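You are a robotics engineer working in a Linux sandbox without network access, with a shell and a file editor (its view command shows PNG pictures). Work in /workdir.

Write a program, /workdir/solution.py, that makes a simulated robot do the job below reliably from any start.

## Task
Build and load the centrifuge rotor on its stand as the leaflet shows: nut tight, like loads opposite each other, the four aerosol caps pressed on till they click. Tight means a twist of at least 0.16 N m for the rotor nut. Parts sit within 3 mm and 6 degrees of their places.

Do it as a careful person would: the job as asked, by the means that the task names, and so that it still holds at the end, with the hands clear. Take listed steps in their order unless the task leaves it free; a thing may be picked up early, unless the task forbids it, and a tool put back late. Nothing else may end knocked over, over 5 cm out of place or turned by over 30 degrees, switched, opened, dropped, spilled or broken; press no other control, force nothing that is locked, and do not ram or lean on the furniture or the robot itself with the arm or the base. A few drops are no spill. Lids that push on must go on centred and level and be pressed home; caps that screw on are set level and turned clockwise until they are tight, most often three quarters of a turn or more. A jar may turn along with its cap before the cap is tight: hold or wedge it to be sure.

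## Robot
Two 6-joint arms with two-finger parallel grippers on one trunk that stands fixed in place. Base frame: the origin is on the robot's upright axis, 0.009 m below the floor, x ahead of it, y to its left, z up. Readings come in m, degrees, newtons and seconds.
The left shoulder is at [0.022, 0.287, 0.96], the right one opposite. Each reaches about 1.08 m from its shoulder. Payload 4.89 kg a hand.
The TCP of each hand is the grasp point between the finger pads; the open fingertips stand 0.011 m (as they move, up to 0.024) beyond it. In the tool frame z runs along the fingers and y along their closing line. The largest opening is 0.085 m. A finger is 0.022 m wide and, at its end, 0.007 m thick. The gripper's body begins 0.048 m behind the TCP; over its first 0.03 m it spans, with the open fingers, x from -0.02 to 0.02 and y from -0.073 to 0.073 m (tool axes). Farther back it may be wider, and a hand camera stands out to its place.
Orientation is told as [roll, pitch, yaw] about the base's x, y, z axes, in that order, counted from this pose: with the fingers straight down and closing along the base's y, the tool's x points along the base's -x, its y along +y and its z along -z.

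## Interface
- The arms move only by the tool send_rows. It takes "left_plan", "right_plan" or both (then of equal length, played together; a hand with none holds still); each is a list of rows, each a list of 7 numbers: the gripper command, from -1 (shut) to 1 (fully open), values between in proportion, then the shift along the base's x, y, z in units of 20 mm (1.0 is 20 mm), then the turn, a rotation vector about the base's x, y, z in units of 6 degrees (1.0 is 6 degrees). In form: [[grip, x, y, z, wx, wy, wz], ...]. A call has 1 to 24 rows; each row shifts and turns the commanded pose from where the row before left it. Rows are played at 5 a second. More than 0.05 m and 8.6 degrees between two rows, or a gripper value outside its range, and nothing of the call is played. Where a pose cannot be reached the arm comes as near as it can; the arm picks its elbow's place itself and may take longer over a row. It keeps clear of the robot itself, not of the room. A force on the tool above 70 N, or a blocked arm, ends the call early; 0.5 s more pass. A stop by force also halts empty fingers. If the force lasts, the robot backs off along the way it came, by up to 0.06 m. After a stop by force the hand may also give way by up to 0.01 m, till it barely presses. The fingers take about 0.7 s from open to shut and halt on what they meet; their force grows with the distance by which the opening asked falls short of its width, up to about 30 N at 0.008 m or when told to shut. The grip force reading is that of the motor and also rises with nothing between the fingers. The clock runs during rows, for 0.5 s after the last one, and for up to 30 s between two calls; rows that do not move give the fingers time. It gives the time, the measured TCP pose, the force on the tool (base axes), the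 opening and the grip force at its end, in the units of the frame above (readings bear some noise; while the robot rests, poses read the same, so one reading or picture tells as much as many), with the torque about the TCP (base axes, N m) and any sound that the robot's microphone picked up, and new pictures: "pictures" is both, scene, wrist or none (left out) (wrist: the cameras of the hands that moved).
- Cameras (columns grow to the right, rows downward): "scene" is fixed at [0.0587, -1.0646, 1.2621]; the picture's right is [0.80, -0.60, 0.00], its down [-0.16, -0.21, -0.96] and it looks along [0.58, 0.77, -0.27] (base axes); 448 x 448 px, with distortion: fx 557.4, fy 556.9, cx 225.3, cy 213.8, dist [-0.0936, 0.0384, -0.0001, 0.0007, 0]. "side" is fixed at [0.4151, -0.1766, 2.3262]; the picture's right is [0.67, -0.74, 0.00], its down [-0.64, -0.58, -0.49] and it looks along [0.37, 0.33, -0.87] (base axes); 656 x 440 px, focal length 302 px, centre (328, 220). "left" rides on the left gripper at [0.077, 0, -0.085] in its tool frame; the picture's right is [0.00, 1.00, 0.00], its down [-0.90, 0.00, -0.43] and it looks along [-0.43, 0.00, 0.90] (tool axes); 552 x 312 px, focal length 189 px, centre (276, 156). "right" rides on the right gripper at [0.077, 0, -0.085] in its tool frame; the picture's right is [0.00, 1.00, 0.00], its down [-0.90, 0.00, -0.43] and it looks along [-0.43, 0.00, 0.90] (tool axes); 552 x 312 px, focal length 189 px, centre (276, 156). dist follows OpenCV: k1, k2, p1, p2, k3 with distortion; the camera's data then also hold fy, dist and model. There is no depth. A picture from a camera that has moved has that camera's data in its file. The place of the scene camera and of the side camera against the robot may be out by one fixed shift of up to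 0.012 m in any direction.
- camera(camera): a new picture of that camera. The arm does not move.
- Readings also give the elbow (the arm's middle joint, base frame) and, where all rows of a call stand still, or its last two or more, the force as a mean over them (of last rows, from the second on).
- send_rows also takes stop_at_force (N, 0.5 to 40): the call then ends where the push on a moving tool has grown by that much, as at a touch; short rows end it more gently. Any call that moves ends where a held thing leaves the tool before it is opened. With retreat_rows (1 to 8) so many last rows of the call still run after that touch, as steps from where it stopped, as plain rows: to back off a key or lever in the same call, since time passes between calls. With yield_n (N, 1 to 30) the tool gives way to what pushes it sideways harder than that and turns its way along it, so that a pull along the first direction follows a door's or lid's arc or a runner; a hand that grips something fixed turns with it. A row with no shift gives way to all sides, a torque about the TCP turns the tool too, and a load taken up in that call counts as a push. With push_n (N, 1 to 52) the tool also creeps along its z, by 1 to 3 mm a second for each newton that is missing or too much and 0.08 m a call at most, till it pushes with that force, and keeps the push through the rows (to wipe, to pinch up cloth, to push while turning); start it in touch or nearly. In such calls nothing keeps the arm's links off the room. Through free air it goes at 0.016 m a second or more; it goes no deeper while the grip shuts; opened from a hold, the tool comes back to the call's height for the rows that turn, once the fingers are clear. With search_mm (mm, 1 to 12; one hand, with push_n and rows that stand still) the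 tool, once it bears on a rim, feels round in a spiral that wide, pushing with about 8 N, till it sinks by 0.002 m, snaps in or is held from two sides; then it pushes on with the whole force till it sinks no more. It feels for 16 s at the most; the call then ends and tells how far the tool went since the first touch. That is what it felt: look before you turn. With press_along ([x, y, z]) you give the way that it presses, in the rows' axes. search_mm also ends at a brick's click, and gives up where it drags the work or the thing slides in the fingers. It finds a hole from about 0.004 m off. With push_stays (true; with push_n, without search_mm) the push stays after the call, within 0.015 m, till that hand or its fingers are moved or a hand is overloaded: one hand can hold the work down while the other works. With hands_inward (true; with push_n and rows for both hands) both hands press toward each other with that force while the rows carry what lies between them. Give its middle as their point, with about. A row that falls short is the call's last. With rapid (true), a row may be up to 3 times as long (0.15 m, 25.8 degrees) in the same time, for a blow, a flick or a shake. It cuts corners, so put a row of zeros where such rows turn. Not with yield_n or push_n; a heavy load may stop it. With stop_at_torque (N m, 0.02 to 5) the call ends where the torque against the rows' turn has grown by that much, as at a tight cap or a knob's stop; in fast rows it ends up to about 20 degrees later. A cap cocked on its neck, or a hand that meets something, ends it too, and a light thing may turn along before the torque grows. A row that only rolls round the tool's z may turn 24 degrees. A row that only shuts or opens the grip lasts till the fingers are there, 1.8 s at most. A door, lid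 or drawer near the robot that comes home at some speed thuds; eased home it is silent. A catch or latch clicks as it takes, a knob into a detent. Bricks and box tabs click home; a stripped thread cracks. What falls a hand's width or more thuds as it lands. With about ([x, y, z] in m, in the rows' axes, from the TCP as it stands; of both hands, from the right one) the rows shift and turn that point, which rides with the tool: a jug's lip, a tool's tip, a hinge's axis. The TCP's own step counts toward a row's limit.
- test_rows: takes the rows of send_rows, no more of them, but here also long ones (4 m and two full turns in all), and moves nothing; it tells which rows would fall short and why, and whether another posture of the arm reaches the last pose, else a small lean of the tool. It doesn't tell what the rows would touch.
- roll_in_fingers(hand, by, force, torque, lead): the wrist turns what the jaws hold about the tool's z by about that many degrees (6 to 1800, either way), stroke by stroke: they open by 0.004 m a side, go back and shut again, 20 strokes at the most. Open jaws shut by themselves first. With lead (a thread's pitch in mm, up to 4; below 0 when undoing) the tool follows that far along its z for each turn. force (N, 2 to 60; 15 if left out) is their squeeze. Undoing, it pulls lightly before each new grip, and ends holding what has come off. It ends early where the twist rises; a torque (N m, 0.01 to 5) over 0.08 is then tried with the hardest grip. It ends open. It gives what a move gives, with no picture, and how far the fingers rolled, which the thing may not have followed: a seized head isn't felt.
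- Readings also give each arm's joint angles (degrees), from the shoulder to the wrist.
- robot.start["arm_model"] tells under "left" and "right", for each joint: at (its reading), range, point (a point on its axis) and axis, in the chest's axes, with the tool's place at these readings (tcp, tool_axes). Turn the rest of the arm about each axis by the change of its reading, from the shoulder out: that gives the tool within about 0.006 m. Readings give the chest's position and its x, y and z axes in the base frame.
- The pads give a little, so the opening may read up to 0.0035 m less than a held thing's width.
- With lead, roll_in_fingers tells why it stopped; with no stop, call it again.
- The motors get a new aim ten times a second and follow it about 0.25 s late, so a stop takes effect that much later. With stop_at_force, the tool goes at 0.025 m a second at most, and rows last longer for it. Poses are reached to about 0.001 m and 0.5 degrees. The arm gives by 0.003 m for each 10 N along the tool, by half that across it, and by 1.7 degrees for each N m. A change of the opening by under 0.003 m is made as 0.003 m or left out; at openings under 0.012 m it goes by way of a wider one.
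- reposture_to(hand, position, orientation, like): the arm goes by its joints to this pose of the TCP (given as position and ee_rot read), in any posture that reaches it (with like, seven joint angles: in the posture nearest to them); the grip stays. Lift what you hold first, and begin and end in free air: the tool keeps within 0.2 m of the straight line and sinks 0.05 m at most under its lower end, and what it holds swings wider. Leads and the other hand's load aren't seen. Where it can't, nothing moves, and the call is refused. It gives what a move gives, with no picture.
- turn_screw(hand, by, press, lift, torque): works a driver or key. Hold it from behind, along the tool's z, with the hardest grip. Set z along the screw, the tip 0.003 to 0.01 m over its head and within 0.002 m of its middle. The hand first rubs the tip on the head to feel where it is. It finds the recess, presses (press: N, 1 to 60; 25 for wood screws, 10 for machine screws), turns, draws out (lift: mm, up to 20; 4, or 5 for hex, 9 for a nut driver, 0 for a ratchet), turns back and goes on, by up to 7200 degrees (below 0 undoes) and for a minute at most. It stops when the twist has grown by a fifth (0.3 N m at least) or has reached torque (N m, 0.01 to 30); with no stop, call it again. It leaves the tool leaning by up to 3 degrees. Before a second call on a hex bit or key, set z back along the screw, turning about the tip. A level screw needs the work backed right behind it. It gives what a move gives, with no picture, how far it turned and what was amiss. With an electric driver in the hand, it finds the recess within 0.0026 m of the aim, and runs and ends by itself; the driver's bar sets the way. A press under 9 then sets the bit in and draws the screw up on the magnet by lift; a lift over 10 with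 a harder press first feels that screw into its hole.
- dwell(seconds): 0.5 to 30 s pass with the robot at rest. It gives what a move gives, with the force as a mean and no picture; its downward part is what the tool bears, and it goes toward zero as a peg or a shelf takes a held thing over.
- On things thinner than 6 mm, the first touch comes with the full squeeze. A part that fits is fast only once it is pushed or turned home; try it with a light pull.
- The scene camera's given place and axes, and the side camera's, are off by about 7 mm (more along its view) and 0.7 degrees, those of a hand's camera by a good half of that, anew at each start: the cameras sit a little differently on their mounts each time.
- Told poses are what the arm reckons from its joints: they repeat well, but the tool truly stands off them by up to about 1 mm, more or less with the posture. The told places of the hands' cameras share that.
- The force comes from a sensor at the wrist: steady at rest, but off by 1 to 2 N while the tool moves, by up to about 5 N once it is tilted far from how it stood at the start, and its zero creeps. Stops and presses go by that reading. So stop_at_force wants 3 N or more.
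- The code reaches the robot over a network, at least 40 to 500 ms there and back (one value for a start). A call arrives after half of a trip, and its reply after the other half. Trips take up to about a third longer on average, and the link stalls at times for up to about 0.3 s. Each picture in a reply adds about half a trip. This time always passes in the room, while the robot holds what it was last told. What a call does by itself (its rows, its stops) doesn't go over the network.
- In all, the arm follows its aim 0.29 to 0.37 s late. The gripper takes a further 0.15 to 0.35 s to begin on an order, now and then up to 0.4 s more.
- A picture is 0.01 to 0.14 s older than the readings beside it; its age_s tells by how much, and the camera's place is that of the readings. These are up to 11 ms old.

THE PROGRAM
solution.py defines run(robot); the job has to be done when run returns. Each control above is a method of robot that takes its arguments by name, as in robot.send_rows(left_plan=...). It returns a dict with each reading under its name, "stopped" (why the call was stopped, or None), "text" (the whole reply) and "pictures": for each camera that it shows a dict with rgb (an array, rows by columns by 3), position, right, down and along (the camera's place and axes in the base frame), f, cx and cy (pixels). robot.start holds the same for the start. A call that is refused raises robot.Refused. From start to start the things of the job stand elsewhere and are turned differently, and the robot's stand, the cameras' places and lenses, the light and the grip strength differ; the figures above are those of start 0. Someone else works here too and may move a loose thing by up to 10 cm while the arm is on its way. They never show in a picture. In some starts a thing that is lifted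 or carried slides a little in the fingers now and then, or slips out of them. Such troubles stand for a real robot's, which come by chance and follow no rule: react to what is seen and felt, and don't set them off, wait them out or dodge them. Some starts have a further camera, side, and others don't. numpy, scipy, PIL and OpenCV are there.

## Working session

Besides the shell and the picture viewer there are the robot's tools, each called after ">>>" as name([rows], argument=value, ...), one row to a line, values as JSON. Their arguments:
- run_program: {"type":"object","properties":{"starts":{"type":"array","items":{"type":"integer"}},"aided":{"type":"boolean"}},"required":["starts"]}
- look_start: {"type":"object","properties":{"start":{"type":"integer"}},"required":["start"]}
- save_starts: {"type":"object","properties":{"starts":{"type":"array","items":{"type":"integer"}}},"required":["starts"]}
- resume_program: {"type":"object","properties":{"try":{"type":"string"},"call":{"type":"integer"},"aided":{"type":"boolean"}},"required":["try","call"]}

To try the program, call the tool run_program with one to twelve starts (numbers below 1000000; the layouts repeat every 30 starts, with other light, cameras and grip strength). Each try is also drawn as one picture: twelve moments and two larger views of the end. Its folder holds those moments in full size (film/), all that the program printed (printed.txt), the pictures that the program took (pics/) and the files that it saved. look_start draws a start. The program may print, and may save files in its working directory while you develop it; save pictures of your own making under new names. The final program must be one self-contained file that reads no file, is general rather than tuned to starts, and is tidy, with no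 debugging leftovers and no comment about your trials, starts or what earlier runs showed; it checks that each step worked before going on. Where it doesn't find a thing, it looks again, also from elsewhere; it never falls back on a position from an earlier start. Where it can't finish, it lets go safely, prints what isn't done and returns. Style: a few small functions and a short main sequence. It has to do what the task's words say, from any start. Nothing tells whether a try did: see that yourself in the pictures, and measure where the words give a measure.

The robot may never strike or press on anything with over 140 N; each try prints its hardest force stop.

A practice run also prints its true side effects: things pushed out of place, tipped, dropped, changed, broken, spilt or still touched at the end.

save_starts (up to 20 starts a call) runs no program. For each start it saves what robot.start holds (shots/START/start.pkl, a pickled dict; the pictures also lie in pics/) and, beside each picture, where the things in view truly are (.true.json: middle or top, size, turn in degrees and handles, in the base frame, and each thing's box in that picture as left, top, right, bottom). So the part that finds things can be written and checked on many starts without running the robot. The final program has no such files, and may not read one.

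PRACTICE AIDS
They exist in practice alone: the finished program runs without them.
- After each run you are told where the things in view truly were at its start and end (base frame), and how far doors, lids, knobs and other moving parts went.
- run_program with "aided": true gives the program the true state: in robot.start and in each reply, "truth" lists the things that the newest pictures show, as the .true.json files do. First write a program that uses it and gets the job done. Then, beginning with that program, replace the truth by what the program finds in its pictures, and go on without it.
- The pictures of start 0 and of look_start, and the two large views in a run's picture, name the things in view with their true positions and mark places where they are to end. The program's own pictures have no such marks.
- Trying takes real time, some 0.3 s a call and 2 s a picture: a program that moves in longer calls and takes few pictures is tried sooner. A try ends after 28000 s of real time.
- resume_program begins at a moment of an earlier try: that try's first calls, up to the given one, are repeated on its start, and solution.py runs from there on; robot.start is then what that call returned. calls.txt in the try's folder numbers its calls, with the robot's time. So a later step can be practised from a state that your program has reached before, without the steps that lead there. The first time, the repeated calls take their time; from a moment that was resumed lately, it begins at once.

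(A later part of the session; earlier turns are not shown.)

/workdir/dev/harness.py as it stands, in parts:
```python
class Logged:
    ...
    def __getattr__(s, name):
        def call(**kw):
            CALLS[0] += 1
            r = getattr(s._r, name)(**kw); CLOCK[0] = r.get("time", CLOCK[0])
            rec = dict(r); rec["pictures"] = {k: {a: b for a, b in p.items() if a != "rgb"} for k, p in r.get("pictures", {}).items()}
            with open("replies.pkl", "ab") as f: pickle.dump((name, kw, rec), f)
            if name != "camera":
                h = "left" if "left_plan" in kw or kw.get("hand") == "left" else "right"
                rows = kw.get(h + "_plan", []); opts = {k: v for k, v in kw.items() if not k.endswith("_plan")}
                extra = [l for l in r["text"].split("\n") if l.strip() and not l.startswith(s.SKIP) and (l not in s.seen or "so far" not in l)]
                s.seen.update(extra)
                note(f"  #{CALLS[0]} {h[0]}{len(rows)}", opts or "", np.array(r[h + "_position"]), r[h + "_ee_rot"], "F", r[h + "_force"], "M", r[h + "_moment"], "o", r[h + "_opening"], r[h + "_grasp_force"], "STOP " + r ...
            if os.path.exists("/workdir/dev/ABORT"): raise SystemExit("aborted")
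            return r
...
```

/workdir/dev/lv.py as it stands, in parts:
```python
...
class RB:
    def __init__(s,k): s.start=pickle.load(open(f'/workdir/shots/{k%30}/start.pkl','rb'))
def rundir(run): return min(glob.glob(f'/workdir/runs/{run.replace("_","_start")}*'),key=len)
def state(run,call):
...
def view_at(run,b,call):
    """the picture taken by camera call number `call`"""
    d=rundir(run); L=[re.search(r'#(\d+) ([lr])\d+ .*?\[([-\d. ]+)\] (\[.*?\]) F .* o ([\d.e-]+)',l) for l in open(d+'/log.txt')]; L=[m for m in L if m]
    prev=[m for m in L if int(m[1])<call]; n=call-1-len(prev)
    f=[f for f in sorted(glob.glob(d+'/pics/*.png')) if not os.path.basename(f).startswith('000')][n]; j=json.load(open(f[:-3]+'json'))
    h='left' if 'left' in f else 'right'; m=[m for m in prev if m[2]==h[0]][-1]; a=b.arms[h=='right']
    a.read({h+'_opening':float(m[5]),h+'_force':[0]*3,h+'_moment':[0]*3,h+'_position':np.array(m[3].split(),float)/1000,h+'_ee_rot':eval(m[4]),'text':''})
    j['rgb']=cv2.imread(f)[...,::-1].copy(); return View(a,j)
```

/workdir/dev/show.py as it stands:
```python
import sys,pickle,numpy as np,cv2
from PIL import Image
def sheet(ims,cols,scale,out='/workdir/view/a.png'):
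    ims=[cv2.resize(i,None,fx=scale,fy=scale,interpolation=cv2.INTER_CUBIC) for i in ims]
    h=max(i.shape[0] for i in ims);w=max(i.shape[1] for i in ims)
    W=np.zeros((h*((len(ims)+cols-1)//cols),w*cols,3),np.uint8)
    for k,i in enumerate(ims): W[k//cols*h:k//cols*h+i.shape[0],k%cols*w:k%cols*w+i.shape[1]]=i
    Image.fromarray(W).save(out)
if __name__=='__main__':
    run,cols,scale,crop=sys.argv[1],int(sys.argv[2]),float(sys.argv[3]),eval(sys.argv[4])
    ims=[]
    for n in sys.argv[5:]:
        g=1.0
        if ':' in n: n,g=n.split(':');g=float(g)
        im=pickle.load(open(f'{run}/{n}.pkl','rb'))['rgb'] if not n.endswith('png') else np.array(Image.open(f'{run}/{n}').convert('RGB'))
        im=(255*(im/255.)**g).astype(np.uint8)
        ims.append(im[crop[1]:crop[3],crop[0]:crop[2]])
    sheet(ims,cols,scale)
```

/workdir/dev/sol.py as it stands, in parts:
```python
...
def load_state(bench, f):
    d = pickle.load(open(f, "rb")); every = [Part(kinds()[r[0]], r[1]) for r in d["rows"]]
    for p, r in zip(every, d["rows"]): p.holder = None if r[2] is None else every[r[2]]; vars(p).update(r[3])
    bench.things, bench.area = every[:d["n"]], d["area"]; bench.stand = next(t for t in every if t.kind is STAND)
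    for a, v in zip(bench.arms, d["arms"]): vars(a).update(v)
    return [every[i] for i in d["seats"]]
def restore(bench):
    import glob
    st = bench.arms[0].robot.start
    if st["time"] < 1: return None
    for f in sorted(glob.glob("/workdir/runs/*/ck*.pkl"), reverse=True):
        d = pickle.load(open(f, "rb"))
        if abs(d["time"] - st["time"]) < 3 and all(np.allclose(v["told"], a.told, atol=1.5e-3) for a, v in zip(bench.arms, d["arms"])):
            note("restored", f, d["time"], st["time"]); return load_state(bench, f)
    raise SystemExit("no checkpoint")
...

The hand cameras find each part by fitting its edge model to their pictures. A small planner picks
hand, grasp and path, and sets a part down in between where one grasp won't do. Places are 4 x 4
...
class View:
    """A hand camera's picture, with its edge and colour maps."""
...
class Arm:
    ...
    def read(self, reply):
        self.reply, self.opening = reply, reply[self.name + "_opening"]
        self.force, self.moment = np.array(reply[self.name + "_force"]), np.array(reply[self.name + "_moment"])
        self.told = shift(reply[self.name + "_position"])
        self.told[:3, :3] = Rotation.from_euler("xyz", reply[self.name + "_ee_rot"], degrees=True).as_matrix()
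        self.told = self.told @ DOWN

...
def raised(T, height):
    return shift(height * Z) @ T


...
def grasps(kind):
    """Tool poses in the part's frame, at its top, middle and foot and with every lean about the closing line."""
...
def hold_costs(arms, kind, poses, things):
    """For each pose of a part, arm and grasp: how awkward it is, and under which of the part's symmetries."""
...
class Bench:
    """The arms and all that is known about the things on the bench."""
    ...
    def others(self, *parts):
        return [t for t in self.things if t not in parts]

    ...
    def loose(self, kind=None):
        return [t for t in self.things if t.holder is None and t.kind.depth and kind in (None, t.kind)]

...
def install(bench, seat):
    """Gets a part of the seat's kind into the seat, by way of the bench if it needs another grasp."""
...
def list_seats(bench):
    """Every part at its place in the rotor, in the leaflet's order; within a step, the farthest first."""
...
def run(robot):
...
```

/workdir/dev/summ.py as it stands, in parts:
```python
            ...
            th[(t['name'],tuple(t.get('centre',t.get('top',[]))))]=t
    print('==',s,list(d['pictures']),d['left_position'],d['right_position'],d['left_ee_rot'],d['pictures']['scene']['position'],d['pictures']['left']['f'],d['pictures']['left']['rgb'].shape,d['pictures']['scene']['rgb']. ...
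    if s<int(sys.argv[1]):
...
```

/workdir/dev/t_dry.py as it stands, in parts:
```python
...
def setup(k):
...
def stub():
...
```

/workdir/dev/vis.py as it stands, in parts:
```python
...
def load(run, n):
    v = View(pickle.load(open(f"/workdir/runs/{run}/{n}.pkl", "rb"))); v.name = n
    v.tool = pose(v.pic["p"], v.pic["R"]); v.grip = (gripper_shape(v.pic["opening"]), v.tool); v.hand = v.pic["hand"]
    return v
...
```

View /workdir/view/a.png

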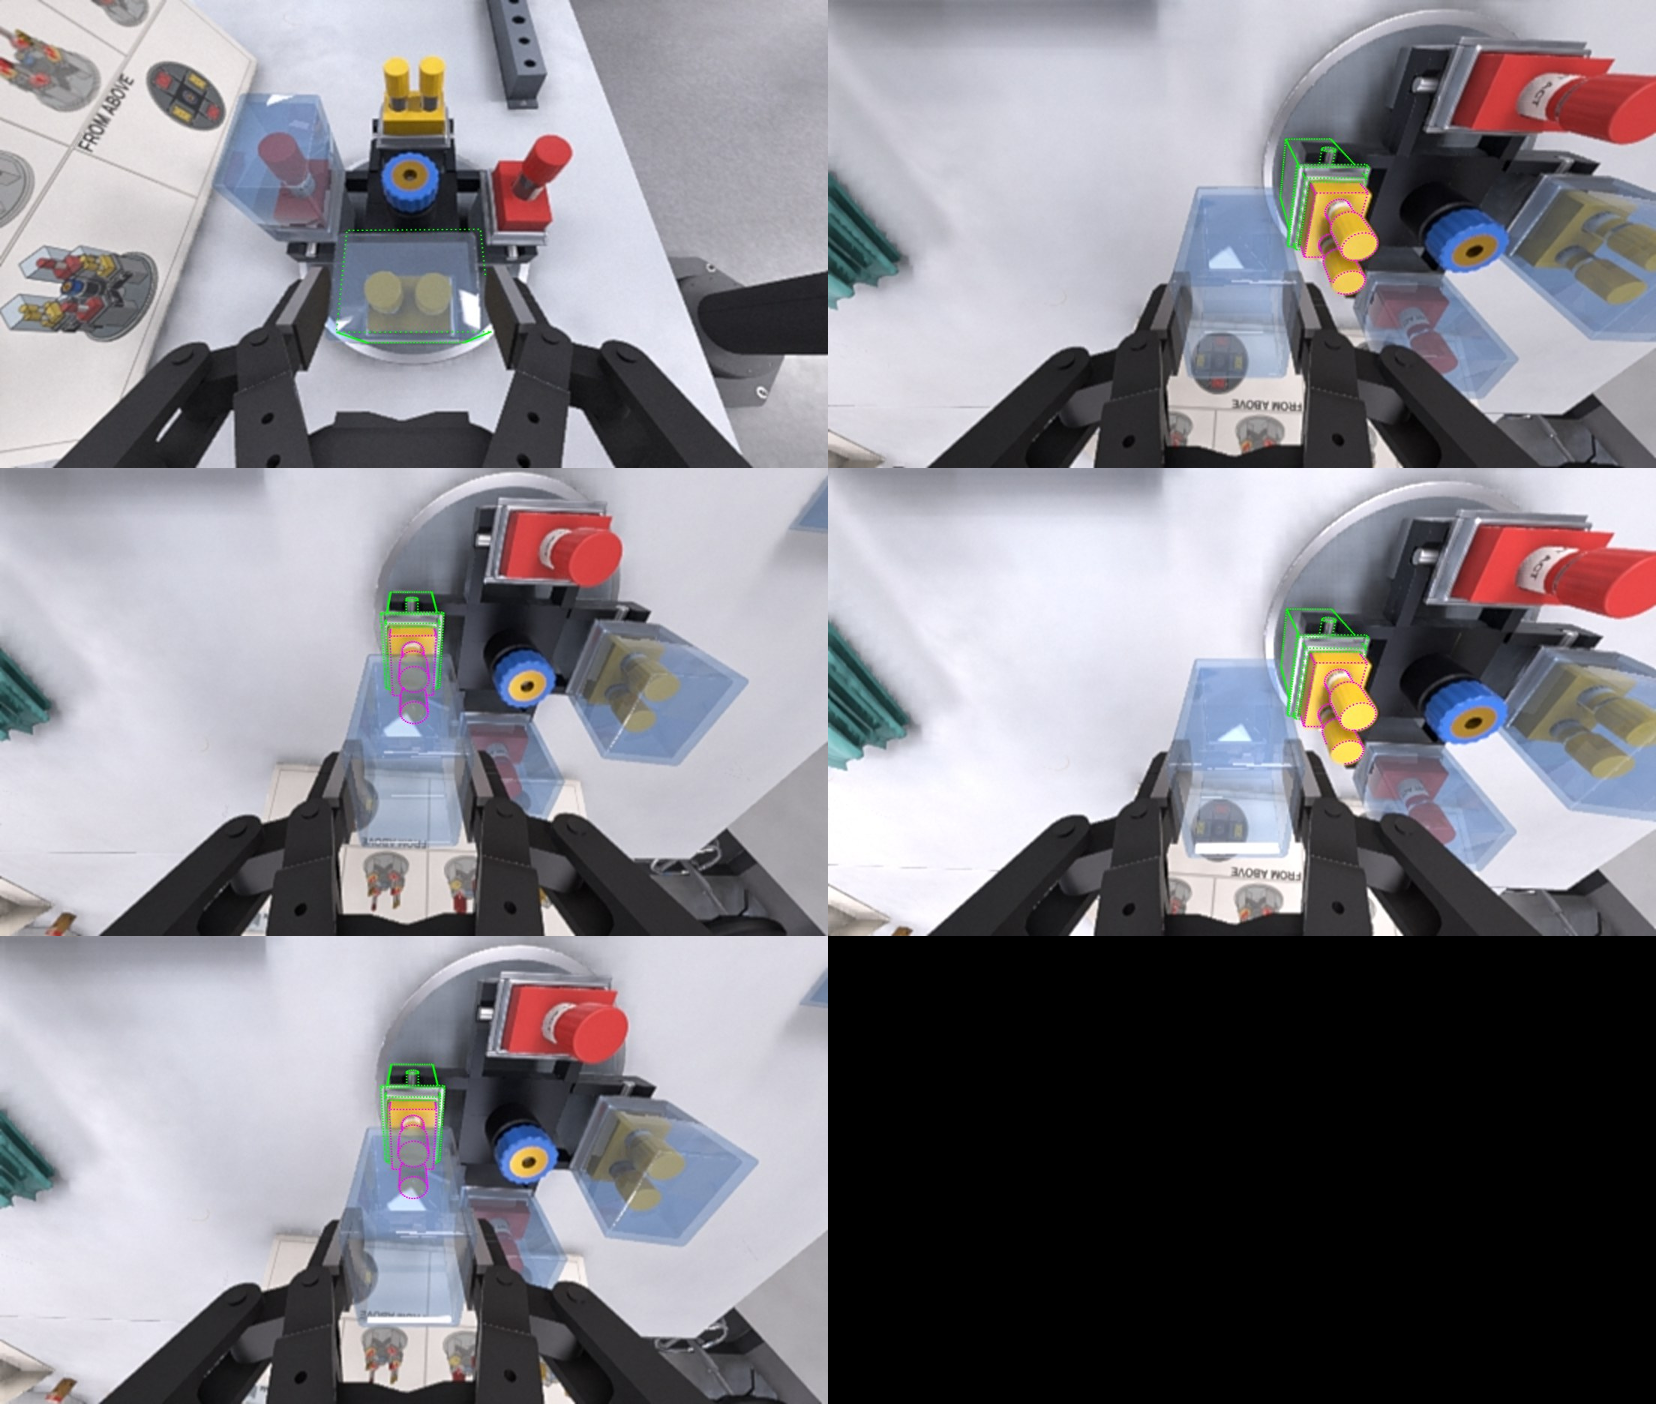

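```bash
cd /workdir/dev; cat > rp.py <<'E'
from t_find import *
import os
def rundir(run): return min(glob.glob(f'/workdir/runs/{run.replace("_","_start")}*'),key=len)
def replies(run):
    out=[None]; d=rundir(run); f=open(d+'/replies.pkl','rb')
    pics=iter([p for p in sorted(glob.glob(d+'/pics/*.png'),key=lambda p:int(os.path.basename(p).split('_')[0])) if not os.path.basename(p).startswith('000')])
    while True:
        try: r=pickle.load(f)
        except EOFError: return out
        for p in r[2]['pictures'].values(): p['file']=next(pics,None)
        out.append(r)
class RB:
    def __init__(s,k): s.start=pickle.load(open(f'/workdir/shots/{k%30}/start.pkl','rb'))
def state(run,call):
    d=rundir(run); b=Bench(RB(int(run.split('_')[1]))); f=([f for f in sorted(glob.glob(d+'/ck*.pkl')) if int(f[-8:-4])<=call] or sorted(glob.glob(d+'/ck*.pkl'))[:1])[-1]
    return b,load_state(b,f)
def view_at(R,b,call):
    name,kw,r=R[call]; a=b.arms[kw['camera']=='right']
    a.read(next(x[2] for x in R[call:0:-1] if a.name+'_plan' in x[1]))
    p=dict(r['pictures'][a.name]); p['rgb']=cv2.imread(p['file'])[...,::-1].copy(); return View(a,p)
E
cat > t9.py <<'E'
from rp import *
R=replies('010_1')
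for c in range(364,371):
    n,kw,r=R[c]
    if n!='camera': print(c,np.round(np.sum(kw['left_plan'],0)[1:]*[20,20,20,6,6,6],1),r['time'],r['left_position'],r['left_ee_rot'],r['left_joint angles'])
print(np.round(R[365][1]['left_plan'],2)); print(R[365][2]['text'][:200]); print([k for k in R[361][2] if not k.startswith(('left','right'))], R[361][2].get('heard'), list(R[366][2].keys()))
E
python t9.py
```

```text
364 [0. 0. 0. 0. 0. 0.] 769.0 [0.8898, 0.0494, 0.8627] [-0.7, 49.5, 89.4] [3.6, 62.2, 0.0, 49.7, 116.4, 40.6, 95.3]
365 [ 0.1  6.5 37.4  0.   0.   0. ] 770.4 [0.889, 0.0541, 0.8803] [-0.7, 48.2, 89.4] [3.5, 60.5, 0.0, 49.6, 114.5, 41.9, 95.2]
367 [-92.6 321.2 -69.9  14.2   4.7 -74. ] 776.0 [0.7962, 0.3758, 0.8105] [0.1, 39.9, 15.3] [-8.5, 73.6, 0.0, 19.4, 53.2, 85.7, 5.2]
369 [-15.5  -4.8 -12.2  -0.1   0.1  -0.2] 777.2 [0.7811, 0.3711, 0.7978] [0.0, 40.1, 14.8] [-8.2, 69.4, 0.0, 29.7, 59.2, 85.8, 5.0]
370 [ -0.2  -0.  -34.8   0.   -0.    0.1] 779.4 [0.7801, 0.3713, 0.763] [0.1, 40.1, 14.8] [-8.2, 70.9, 0.0, 31.8, 62.8, 85.9, 5.0]
[[ 0.64  0.    0.    0.75  0.    0.    0.  ]
 [ 0.64  0.    0.    1.25  0.    0.    0.  ]
 [ 0.64  0.    0.32 -0.13  0.    0.    0.  ]]
time: 770.4
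left_position: [0.889, 0.0541, 0.8803]
left_ee_rot: [-0.7, 48.2, 89.4]
left_force: [-0.3, 1.4, -0.3]
left_moment: [-0.22, -0.04, 0.02]
left_opening: 0.0701
left_grasp_force: 0.1
left_joint
['stopped', 'text', 'time', 'chest position', 'chest axes', 'heard', 'pictures'] snap ['stopped', 'text', 'taken', 'pictures']
```

```bash
cd /workdir/dev; cat > t9.py <<'E'
from rp import *
R=replies(sys.argv[1]); last={}
for c in range(1,len(R)):
    n,kw,r=R[c]
    if n=='camera': continue
    h='left' if 'left_plan' in kw else 'right'; p=np.array(r[h+'_position'])*1000
    if h in last:
        d=p-last[h][0]-np.sum(kw[h+'_plan'],0)[1:4]*20
        if (norm(d)>2.5 and not r['stopped']) or 'push_n' in last[h][1] or 'push_n' in kw: print(c,d.round(1),[(k,v) for k,v in kw.items() if k[:2] in('pu','se','st')],r[h+'_force'],r[h+'_opening'],r.get('heard',''))
    last[h]=(p,kw)
print(R[363][2]['text'][-700:])
E
python t9.py 010_1
```

```text
141 [ -0.4  -0.7 -57.2] [('search_mm', 4), ('push_n', 6)] [0.2, 0.0, 1.5] 0.058 
142 [0.  0.1 0.1] [] [0.1, -0.3, 1.1] 0.0691 
206 [ 0.7 -0.1  2.5] [('stop_at_force', 4)] [0.9, -0.8, 4.0] 0.0288 
334 [-1.3 -0.9 -6.1] [('search_mm', 4), ('push_n', 6)] [-0.2, 0.5, 2.7] 0.0588 
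335 [ 0.5  0.1 -0.5] [] [0.5, -0.4, 1.0] 0.0588 
340 [-2.8 -0.7 -6.4] [('search_mm', 4), ('push_n', 6)] [0.1, -0.1, 2.6] 0.0588 
341 [ 0.1  0.2 -0.9] [('push_n', 15)] [0.3, 0.5, 14.7] 0.0588 
342 [ 0.2 -0.1 -0.9] [('push_n', 25)] [0.5, 1.1, 24.2] 0.0588 snap
343 [ 0.8  0.4 -0.7] [('push_n', 35)] [-1.1, 2.2, 33.5] 0.0588 
344 [-0.2 -0.1 -8.4] [('push_n', 48)] [1.5, 2.2, 44.1] 0.0588 
345 [-0.3  0.   0.7] [] [0.6, -0.4, 0.9] 0.0696 
346 [ -0.6   0.1 -30.5] [] [0.0, -0.6, 0.7] 0.0696 
359 [ 1.  -0.4 -6.9] [('search_mm', 4), ('push_n', 6)] [-0.1, 1.4, 1.9] 0.0588 
360 [ 0.5  0.5 -0.5] [('push_n', 15)] [-0.8, 1.7, 14.4] 0.0588 
361 [-0.3  0.4 -1.1] [('push_n', 25)] [-2.5, 3.3, 24.1] 0.0588 snap
362 [ 0.5  1.1 -0.5] [('push_n', 35)] [-4.1, 3.7, 34.9] 0.0588 
363 [  0.5  -0.1 -15.5] [('push_n', 48)] [-3.8, 3.0, 35.8] 0.0588 
364 [ 0.2 -0.3  0.7] [] [0.0, 1.8, -0.2] 0.0701 
365 [ -0.9  -1.8 -19.8] [] [-0.3, 1.4, -0.3] 0.0701 
388 [ 0.5  0.  20. ] [] [-0.2, -1.7, 33.6] 0.0428 
393 [ 0.7  0.3 15.8] [] [-0.4, -1.4, 26.9] 0.0428 
398 [-0.1  1.2 18.5] [] [-1.1, -0.5, 30.5] 0.0428 
403 [ 1.   1.  19.1] [] [-1.5, -1.7, 30.9] 0.0428 
408 [ 0.2  0.5 19.3] [] [-0.9, -1.0, 30.6] 0.0428 
413 [ 0.9  1.6 18.9] [] [-1.8, -1.6, 30.6] 0.0428 
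force: [-4.23, 2.93, 35.16]
left_moment: [-0.53, 0.47, -0.1]
left_opening: 0.0588
left_grasp_force: 31.6
left_joint angles: [3.6, 62.3, 0.0, 49.8, 116.7, 40.8, 95.5]
left_elbow: [0.435, 0.389, 1.158]
right_position: [0.4789, -0.5201, 1.0661]
right_ee_rot: [0.0, -0.1, -0.1]
right_force: [0.3, -0.2, 0.5]
right_mean force: [0.22, -0.33, 0.47]
right_moment: [0.04, 0.05, 0.02]
right_opening: 0.0312
right_grasp_force: 0.0
right_joint angles: [-31.5, -10.2, 0.0, 110.6, 100.4, 90.0, -31.4]
right_elbow: [-0.0009, -0.3751, 1.378]
left joints allow a turn about the tool's z of: [270.0, -80.0]
chest position: [-0.001, 0.0001, 0.9598]
chest axes: [[1.0, 0.0, 0.0011], [0.0, 1.0, 0.0], [-0.0011, 0.0, 1.0]]
```

```bash
cd /workdir/dev; cat > t10.py <<'E'
from t_dry import *
stub()
for k in eval(sys.argv[1]):
    b=setup(k)
    for seat in list_seats(b):
        try: install(b,seat)
        except Trouble as e:
            print('==',k,e); kind=seat.kind
            for name,T,things in [('part',p.T,b.others(p)) for p in b.loose(kind)]+[('seat',raised(seat.T,kind.short),b.things)]:
                out=[]
                for th in (things,[]):
                    c,_=hold_costs(b.arms,kind,[T],th); out.append(' '.join('%s%d/%d'%('LR'[a],grasps(kind)[g].width*1000,grasps(kind)[g].tilt) for a,g in zip(*np.nonzero(np.isfinite(c[0]))))[:70])
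                a=b.arms[0]; d=T[:3,3]-a.shoulder
                print(name,(T[:3,3]*1000).round(),'dist %.3f az %.0f'%(norm(d[:2]),np.degrees(np.arctan2(T[1,1],T[0,1])-np.arctan2(d[1],d[0]))%90),out)
            break
E
python t10.py "(3,6,19,29,18,5,11,16)"
```

```text
== 3 no grasp gets a bucket to its place
part [1105.  569.    0.] dist 1.055 az 45 ['', '']
seat [811. 201.  16.] dist 0.782 az 22 ['L58/-50 L58/-40 L58/-30 L58/-20 L58/-10 L58/0 L58/10 L58/20 L58/30 L58', 'L58/-50 L58/-40 L58/-40 L58/-30 L58/-20 L58/-10 L58/0 L58/10 L58/20 L5']
== 6 no grasp gets a bucket to its place
part [1008.  201.    0.] dist 0.973 az 5 ['L41/20 L41/30 L41/40 L41/40 L41/50', 'L41/20 L41/30 L41/40 L41/40 L41/50 L41/60 L41/60']
part [1099.  430.    0.] dist 1.039 az 10 ['', 'L58/40 L58/40 L58/50 L58/60 L58/60']
part [940. 304.   0.] dist 0.888 az 65 ['L58/-50 L58/-40 L58/-40 L58/-30 L58/-20 L58/-10 L58/0 L58/10 L58/20 L5', 'L58/-60 L58/-60 L58/-50 L58/-40 L58/-40 L58/-30 L58/-20 L58/-10 L58/0 ']
part [939. 423.   0.] dist 0.879 az 70 ['L58/-50 L58/-40 L58/-40 L58/-30 L58/-20 L58/-10 L58/0 L58/10 L58/20 L5', 'L58/-60 L58/-60 L58/-50 L58/-40 L58/-40 L58/-30 L58/-20 L58/-10 L58/0 ']
seat [1028.   33.   16.] dist 1.043 az 24 ['', 'L58/-60 L58/-60 L58/-50 L58/-40 L58/40 L58/50 L58/60 L58/60']
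== 19 no grasp gets a yellow adapter to its place
part [1123.  376.    0.] dist 1.064 az 46 ['', '']
seat [894. 197.  23.] dist 0.863 az 14 ['L44/-60 L44/-50 L44/-40 L44/-30 L44/-20 L44/-10 L44/0 L44/10 L44/20 L4', 'L44/-60 L44/-60 L44/-50 L44/-40 L44/-40 L44/-30 L44/-20 L44/-10 L44/0 ']
== 29 no grasp gets a bucket to its place
part [1027.   19.    0.] dist 1.047 az 27 ['', 'L58/-60 L58/-60 L58/-50 L58/50 L58/60 L58/60 R58/60 R58/60']
seat [784.  13.  16.] dist 0.831 az 32 ['L58/-50 L58/-40 L58/-30 L58/-20 L58/-10 L58/0 L58/10 L58/20 L58/30 L58', 'L58/-60 L58/-60 L58/-50 L58/-40 L58/-40 L58/-30 L58/-20 L58/-10 L58/0 ']
== 18 no grasp gets a nut to its place
part [988. 348.   0.] dist 0.931 az 56 ['', 'L33/-60 L33/-50 L33/-40 L33/-30 L33/-20 L33/-10 L33/10 L33/20 L33/30 L']
seat [832. 133. 103.] dist 0.823 az 41 ['L33/-60 L33/-60 L33/-50 L33/-40 L33/-40 L33/-30 L33/-20 L33/-10 L33/0 ', 'L33/-60 L33/-60 L33/-50 L33/-40 L33/-40 L33/-30 L33/-20 L33/-10 L33/0 ']
== 5 no grasp gets a cap to its place
part [1014.  125.   21.] dist 0.999 az 87 ['', 'L58/-70 L58/-60 L58/-60 L58/-50 L58/-40 L58/50 L58/60 L58/60 L58/70']
seat [762.  44.  79.] dist 0.797 az 32 ['L58/-60 L58/-60 L58/-50 L58/-40 L58/-40 L58/-30 L58/-20 L58/-10 L58/0 ', 'L58/-60 L58/-60 L58/-50 L58/-40 L58/-40 L58/-30 L58/-20 L58/-10 L58/0 ']
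== 11 no grasp gets a cap to its place
part [938. 225.  21.] dist 0.899 az 66 ['', 'L58/-140 L58/-120 L58/-100 L58/100 L58/120 L58/140']
seat [789. 109.  79.] dist 0.793 az 17 ['L58/-10 L58/0 L58/10 L58/20 L58/30 L58/40 L58/40 L58/50 L58/60 L58/60 ', 'L58/-10 L58/0 L58/10 L58/20 L58/30 L58/40 L58/40 L58/50 L58/60 L58/60 ']
== 16 no grasp gets a cap to its place
part [964. -40.  21.] dist 1.014 az 85 ['', 'R58/-140 R58/-120 R58/120 R58/140']
seat [735.  14.  79.] dist 0.788 az 18 ['L58/-20 L58/-10 L58/0 L58/10 L58/20 L58/30 L58/40 L58/40 L58/50 L58/60', 'L58/-20 L58/-10 L58/0 L58/10 L58/20 L58/30 L58/40 L58/40 L58/50 L58/60']
```

```bash
cd /workdir/dev && ls && wc -l src/*.py && cat build.sh && cat pre.py harness.py ed.py
```

```text
base.py
bench1.pkl
bench24.pkl
bench3.pkl
bench6.pkl
bench8.pkl
bench9.pkl
build.sh
cal1.py
calR.npy
ed.py
ex1.py
ex2.py
ex3.py
ex4.py
ex5.py
g1.py
g2.py
g3.py
geo.py
harness.py
lv.py
o1
o2
pre.py
rp.py
show.py
sol.py
src
summ.py
t10.py
t2.py
t3.py
t4.py
t5.py
t6.py
t7.py
t8.py
t9.py
t_dry.py
t_find.py
t_plan.py
v.py
vis.py
  139 src/1_geometry.py
  114 src/2_parts.py
  207 src/3_vision.py
  149 src/4_find.py
  109 src/5_arm.py
  183 src/6_plan.py
  166 src/7_bench.py
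  219 src/8_handle.py
   39 src/9_job.py
 1325 total
#!/bin/bash
# build.sh dev|final [extra files]
cd /workdir/dev
if [ "$1" = final ]; then cat src/*.py | grep -v '#DEV$' > /workdir/solution.py; exit; fi
shift
cat pre.py src/*.py > sol.py
cat sol.py harness.py "$@" > /workdir/solution.py
import os
for _k in ("OMP_NUM_THREADS", "OPENBLAS_NUM_THREADS"): os.environ[_k] = "1"
import numpy as np, time, pickle, cv2
cv2.setNumThreads(1)
LOG = [None]
CLOCK = [0.0]
def note(*a):
    s = " ".join(np.array2string(x * (1000 if abs(x).max(initial=0) < 2 else 1), precision=1, suppress_small=True, max_line_width=200) if isinstance(x, np.ndarray) else (f"{x:.3g}" if isinstance(x, (float, np.floating)) else str(x)) for x in a)
    if LOG[0] is None: print(s)
    elif LOG[0]: LOG[0].write(f"{CLOCK[0]:.0f}s cpu{time.process_time():.0f} {s}\n"); LOG[0].flush()
SNAPS = [0]
CALLS = [0]
def snap(name, views, parts, *a):
    SNAPS[0] += 1
    note(f"[{SNAPS[0]}]", name, *a)
    if not LOG[0]: return
    ims = []
    for v in views:
        im = cv2.resize(v.rgb, None, fx=2, fy=2, interpolation=cv2.INTER_CUBIC)
        for k, p in enumerate(parts):
            for o in outlines([v], [p], parts if name != "doubt" else (), most=1000):
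                for q in (o.trace()[0] + .5) * 2 - .5: cv2.circle(im, (int(q[0] * 16), int(q[1] * 16)), 8, (0, 255, 0) if k == 0 else (255, 0, 255), -1, cv2.LINE_AA, 4)
        ims.append(im)
    cv2.imwrite(f"snap{SNAPS[0]:03d}.jpg", np.vstack(ims)[..., ::-1], [cv2.IMWRITE_JPEG_QUALITY, 88])
def kinds():
    return {k.name: k for k in (*STOCK, RACK)}
def checkpoint(bench, seats, name):
    note("== checkpoint call", CALLS[0], name)
    if not LOG[0]: return
    every = list(bench.things) + [s for s in seats if s not in bench.things]
    rows = [(p.kind.name, p.local, every.index(p.holder) if p.holder in every else None, {k: v for k, v in vars(p).items() if k not in ("kind", "shape", "holder", "local")}) for p in every]
    pickle.dump(dict(rows=rows, n=len(bench.things), seats=[every.index(s) for s in seats], area=bench.area, time=CLOCK[0],
                     arms=[{k: v for k, v in vars(a).items() if k not in ("robot", "reply")} for a in bench.arms]), open(f"ck{CALLS[0]:04d}.pkl", "wb"))
def load_state(bench, f):
    d = pickle.load(open(f, "rb")); every = [Part(kinds()[r[0]], r[1]) for r in d["rows"]]
    for p, r in zip(every, d["rows"]): p.holder = None if r[2] is None else every[r[2]]; vars(p).update(r[3])
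    bench.things, bench.area = every[:d["n"]], d["area"]; bench.stand = next(t for t in every if t.kind is STAND)
    for a, v in zip(bench.arms, d["arms"]): vars(a).update(v)
    return [every[i] for i in d["seats"]]
def restore(bench):
    import glob
    st = bench.arms[0].robot.start
    if st["time"] < 1: return None
    for f in sorted(glob.glob("/workdir/runs/*/ck*.pkl"), reverse=True):
        d = pickle.load(open(f, "rb"))
        if abs(d["time"] - st["time"]) < 3 and all(np.allclose(v["told"], a.told, atol=1.5e-3) for a, v in zip(bench.arms, d["arms"])):
            note("restored", f, d["time"], st["time"]); return load_state(bench, f)
    raise SystemExit("no checkpoint")


class Logged:
    SKIP = ("left joints allow", "right joints allow", "time", "left_", "right_", "chest", "stopped")
    def __init__(s, robot): s._r = robot; s.start = robot.start; s.Refused = robot.Refused; s.seen = set()
    def __getattr__(s, name):
        def call(**kw):
            CALLS[0] += 1
            r = getattr(s._r, name)(**kw); CLOCK[0] = r.get("time", CLOCK[0])
            rec = dict(r); rec["pictures"] = {k: {a: b for a, b in p.items() if a != "rgb"} for k, p in r.get("pictures", {}).items()}
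            with open("replies.pkl", "ab") as f: pickle.dump((name, kw, rec), f)
            if name != "camera":
                h = "left" if "left_plan" in kw or kw.get("hand") == "left" else "right"
                rows = kw.get(h + "_plan", []); opts = {k: v for k, v in kw.items() if not k.endswith("_plan")}
                extra = [l for l in r["text"].split("\n") if l.strip() and not l.startswith(s.SKIP) and (l not in s.seen or "so far" not in l)]
                s.seen.update(extra)
                note(f"  #{CALLS[0]} {h[0]}{len(rows)}", opts or "", np.array(r[h + "_position"]), r[h + "_ee_rot"], "F", r[h + "_force"], "M", r[h + "_moment"], "o", r[h + "_opening"], r[h + "_grasp_force"], "STOP " + r["stopped"].split(";")[0][11:].replace("the force on the tool changed by as much as was asked", "touch") if r["stopped"] else "", *extra)
            if os.path.exists("/workdir/dev/ABORT"): raise SystemExit("aborted")
            return r
        return call


_run = run
def run(robot):
    import traceback
    LOG[0] = open("log.txt", "w"); CLOCK[0] = robot.start["time"]
    try: _run(Logged(robot))
    except BaseException:
        note(traceback.format_exc()); print(traceback.format_exc()[-300:])
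    import resource
    note("END maxrss", resource.getrusage(resource.RUSAGE_SELF).ru_maxrss // 1024)
import re
def sub(f,a,b):
    import glob
    f=glob.glob(f'/workdir/dev/src/{f}*')[0] if not '/' in f else f
    s=open(f).read(); assert s.count(a)==1,(f,s.count(a),a); open(f,'w').write(s.replace(a,b,1))
def put(name,code):
    """replace a top-level def/class (with decorators) wherever it is"""
    import glob
    for f in glob.glob('/workdir/dev/src/*.py'):
        s=open(f).read()
        m=re.search(r'^(@.*\n)*(def|class) %s\b.*\n(?:(?:[ ].*)?\n)*'%name,s,re.M)
        if m:
            code=code.strip('\n')
            open(f,'w').write(s[:m.start()]+(code+'\n\n\n' if code else '')+s[m.end():]); return
    raise KeyError(name)
```

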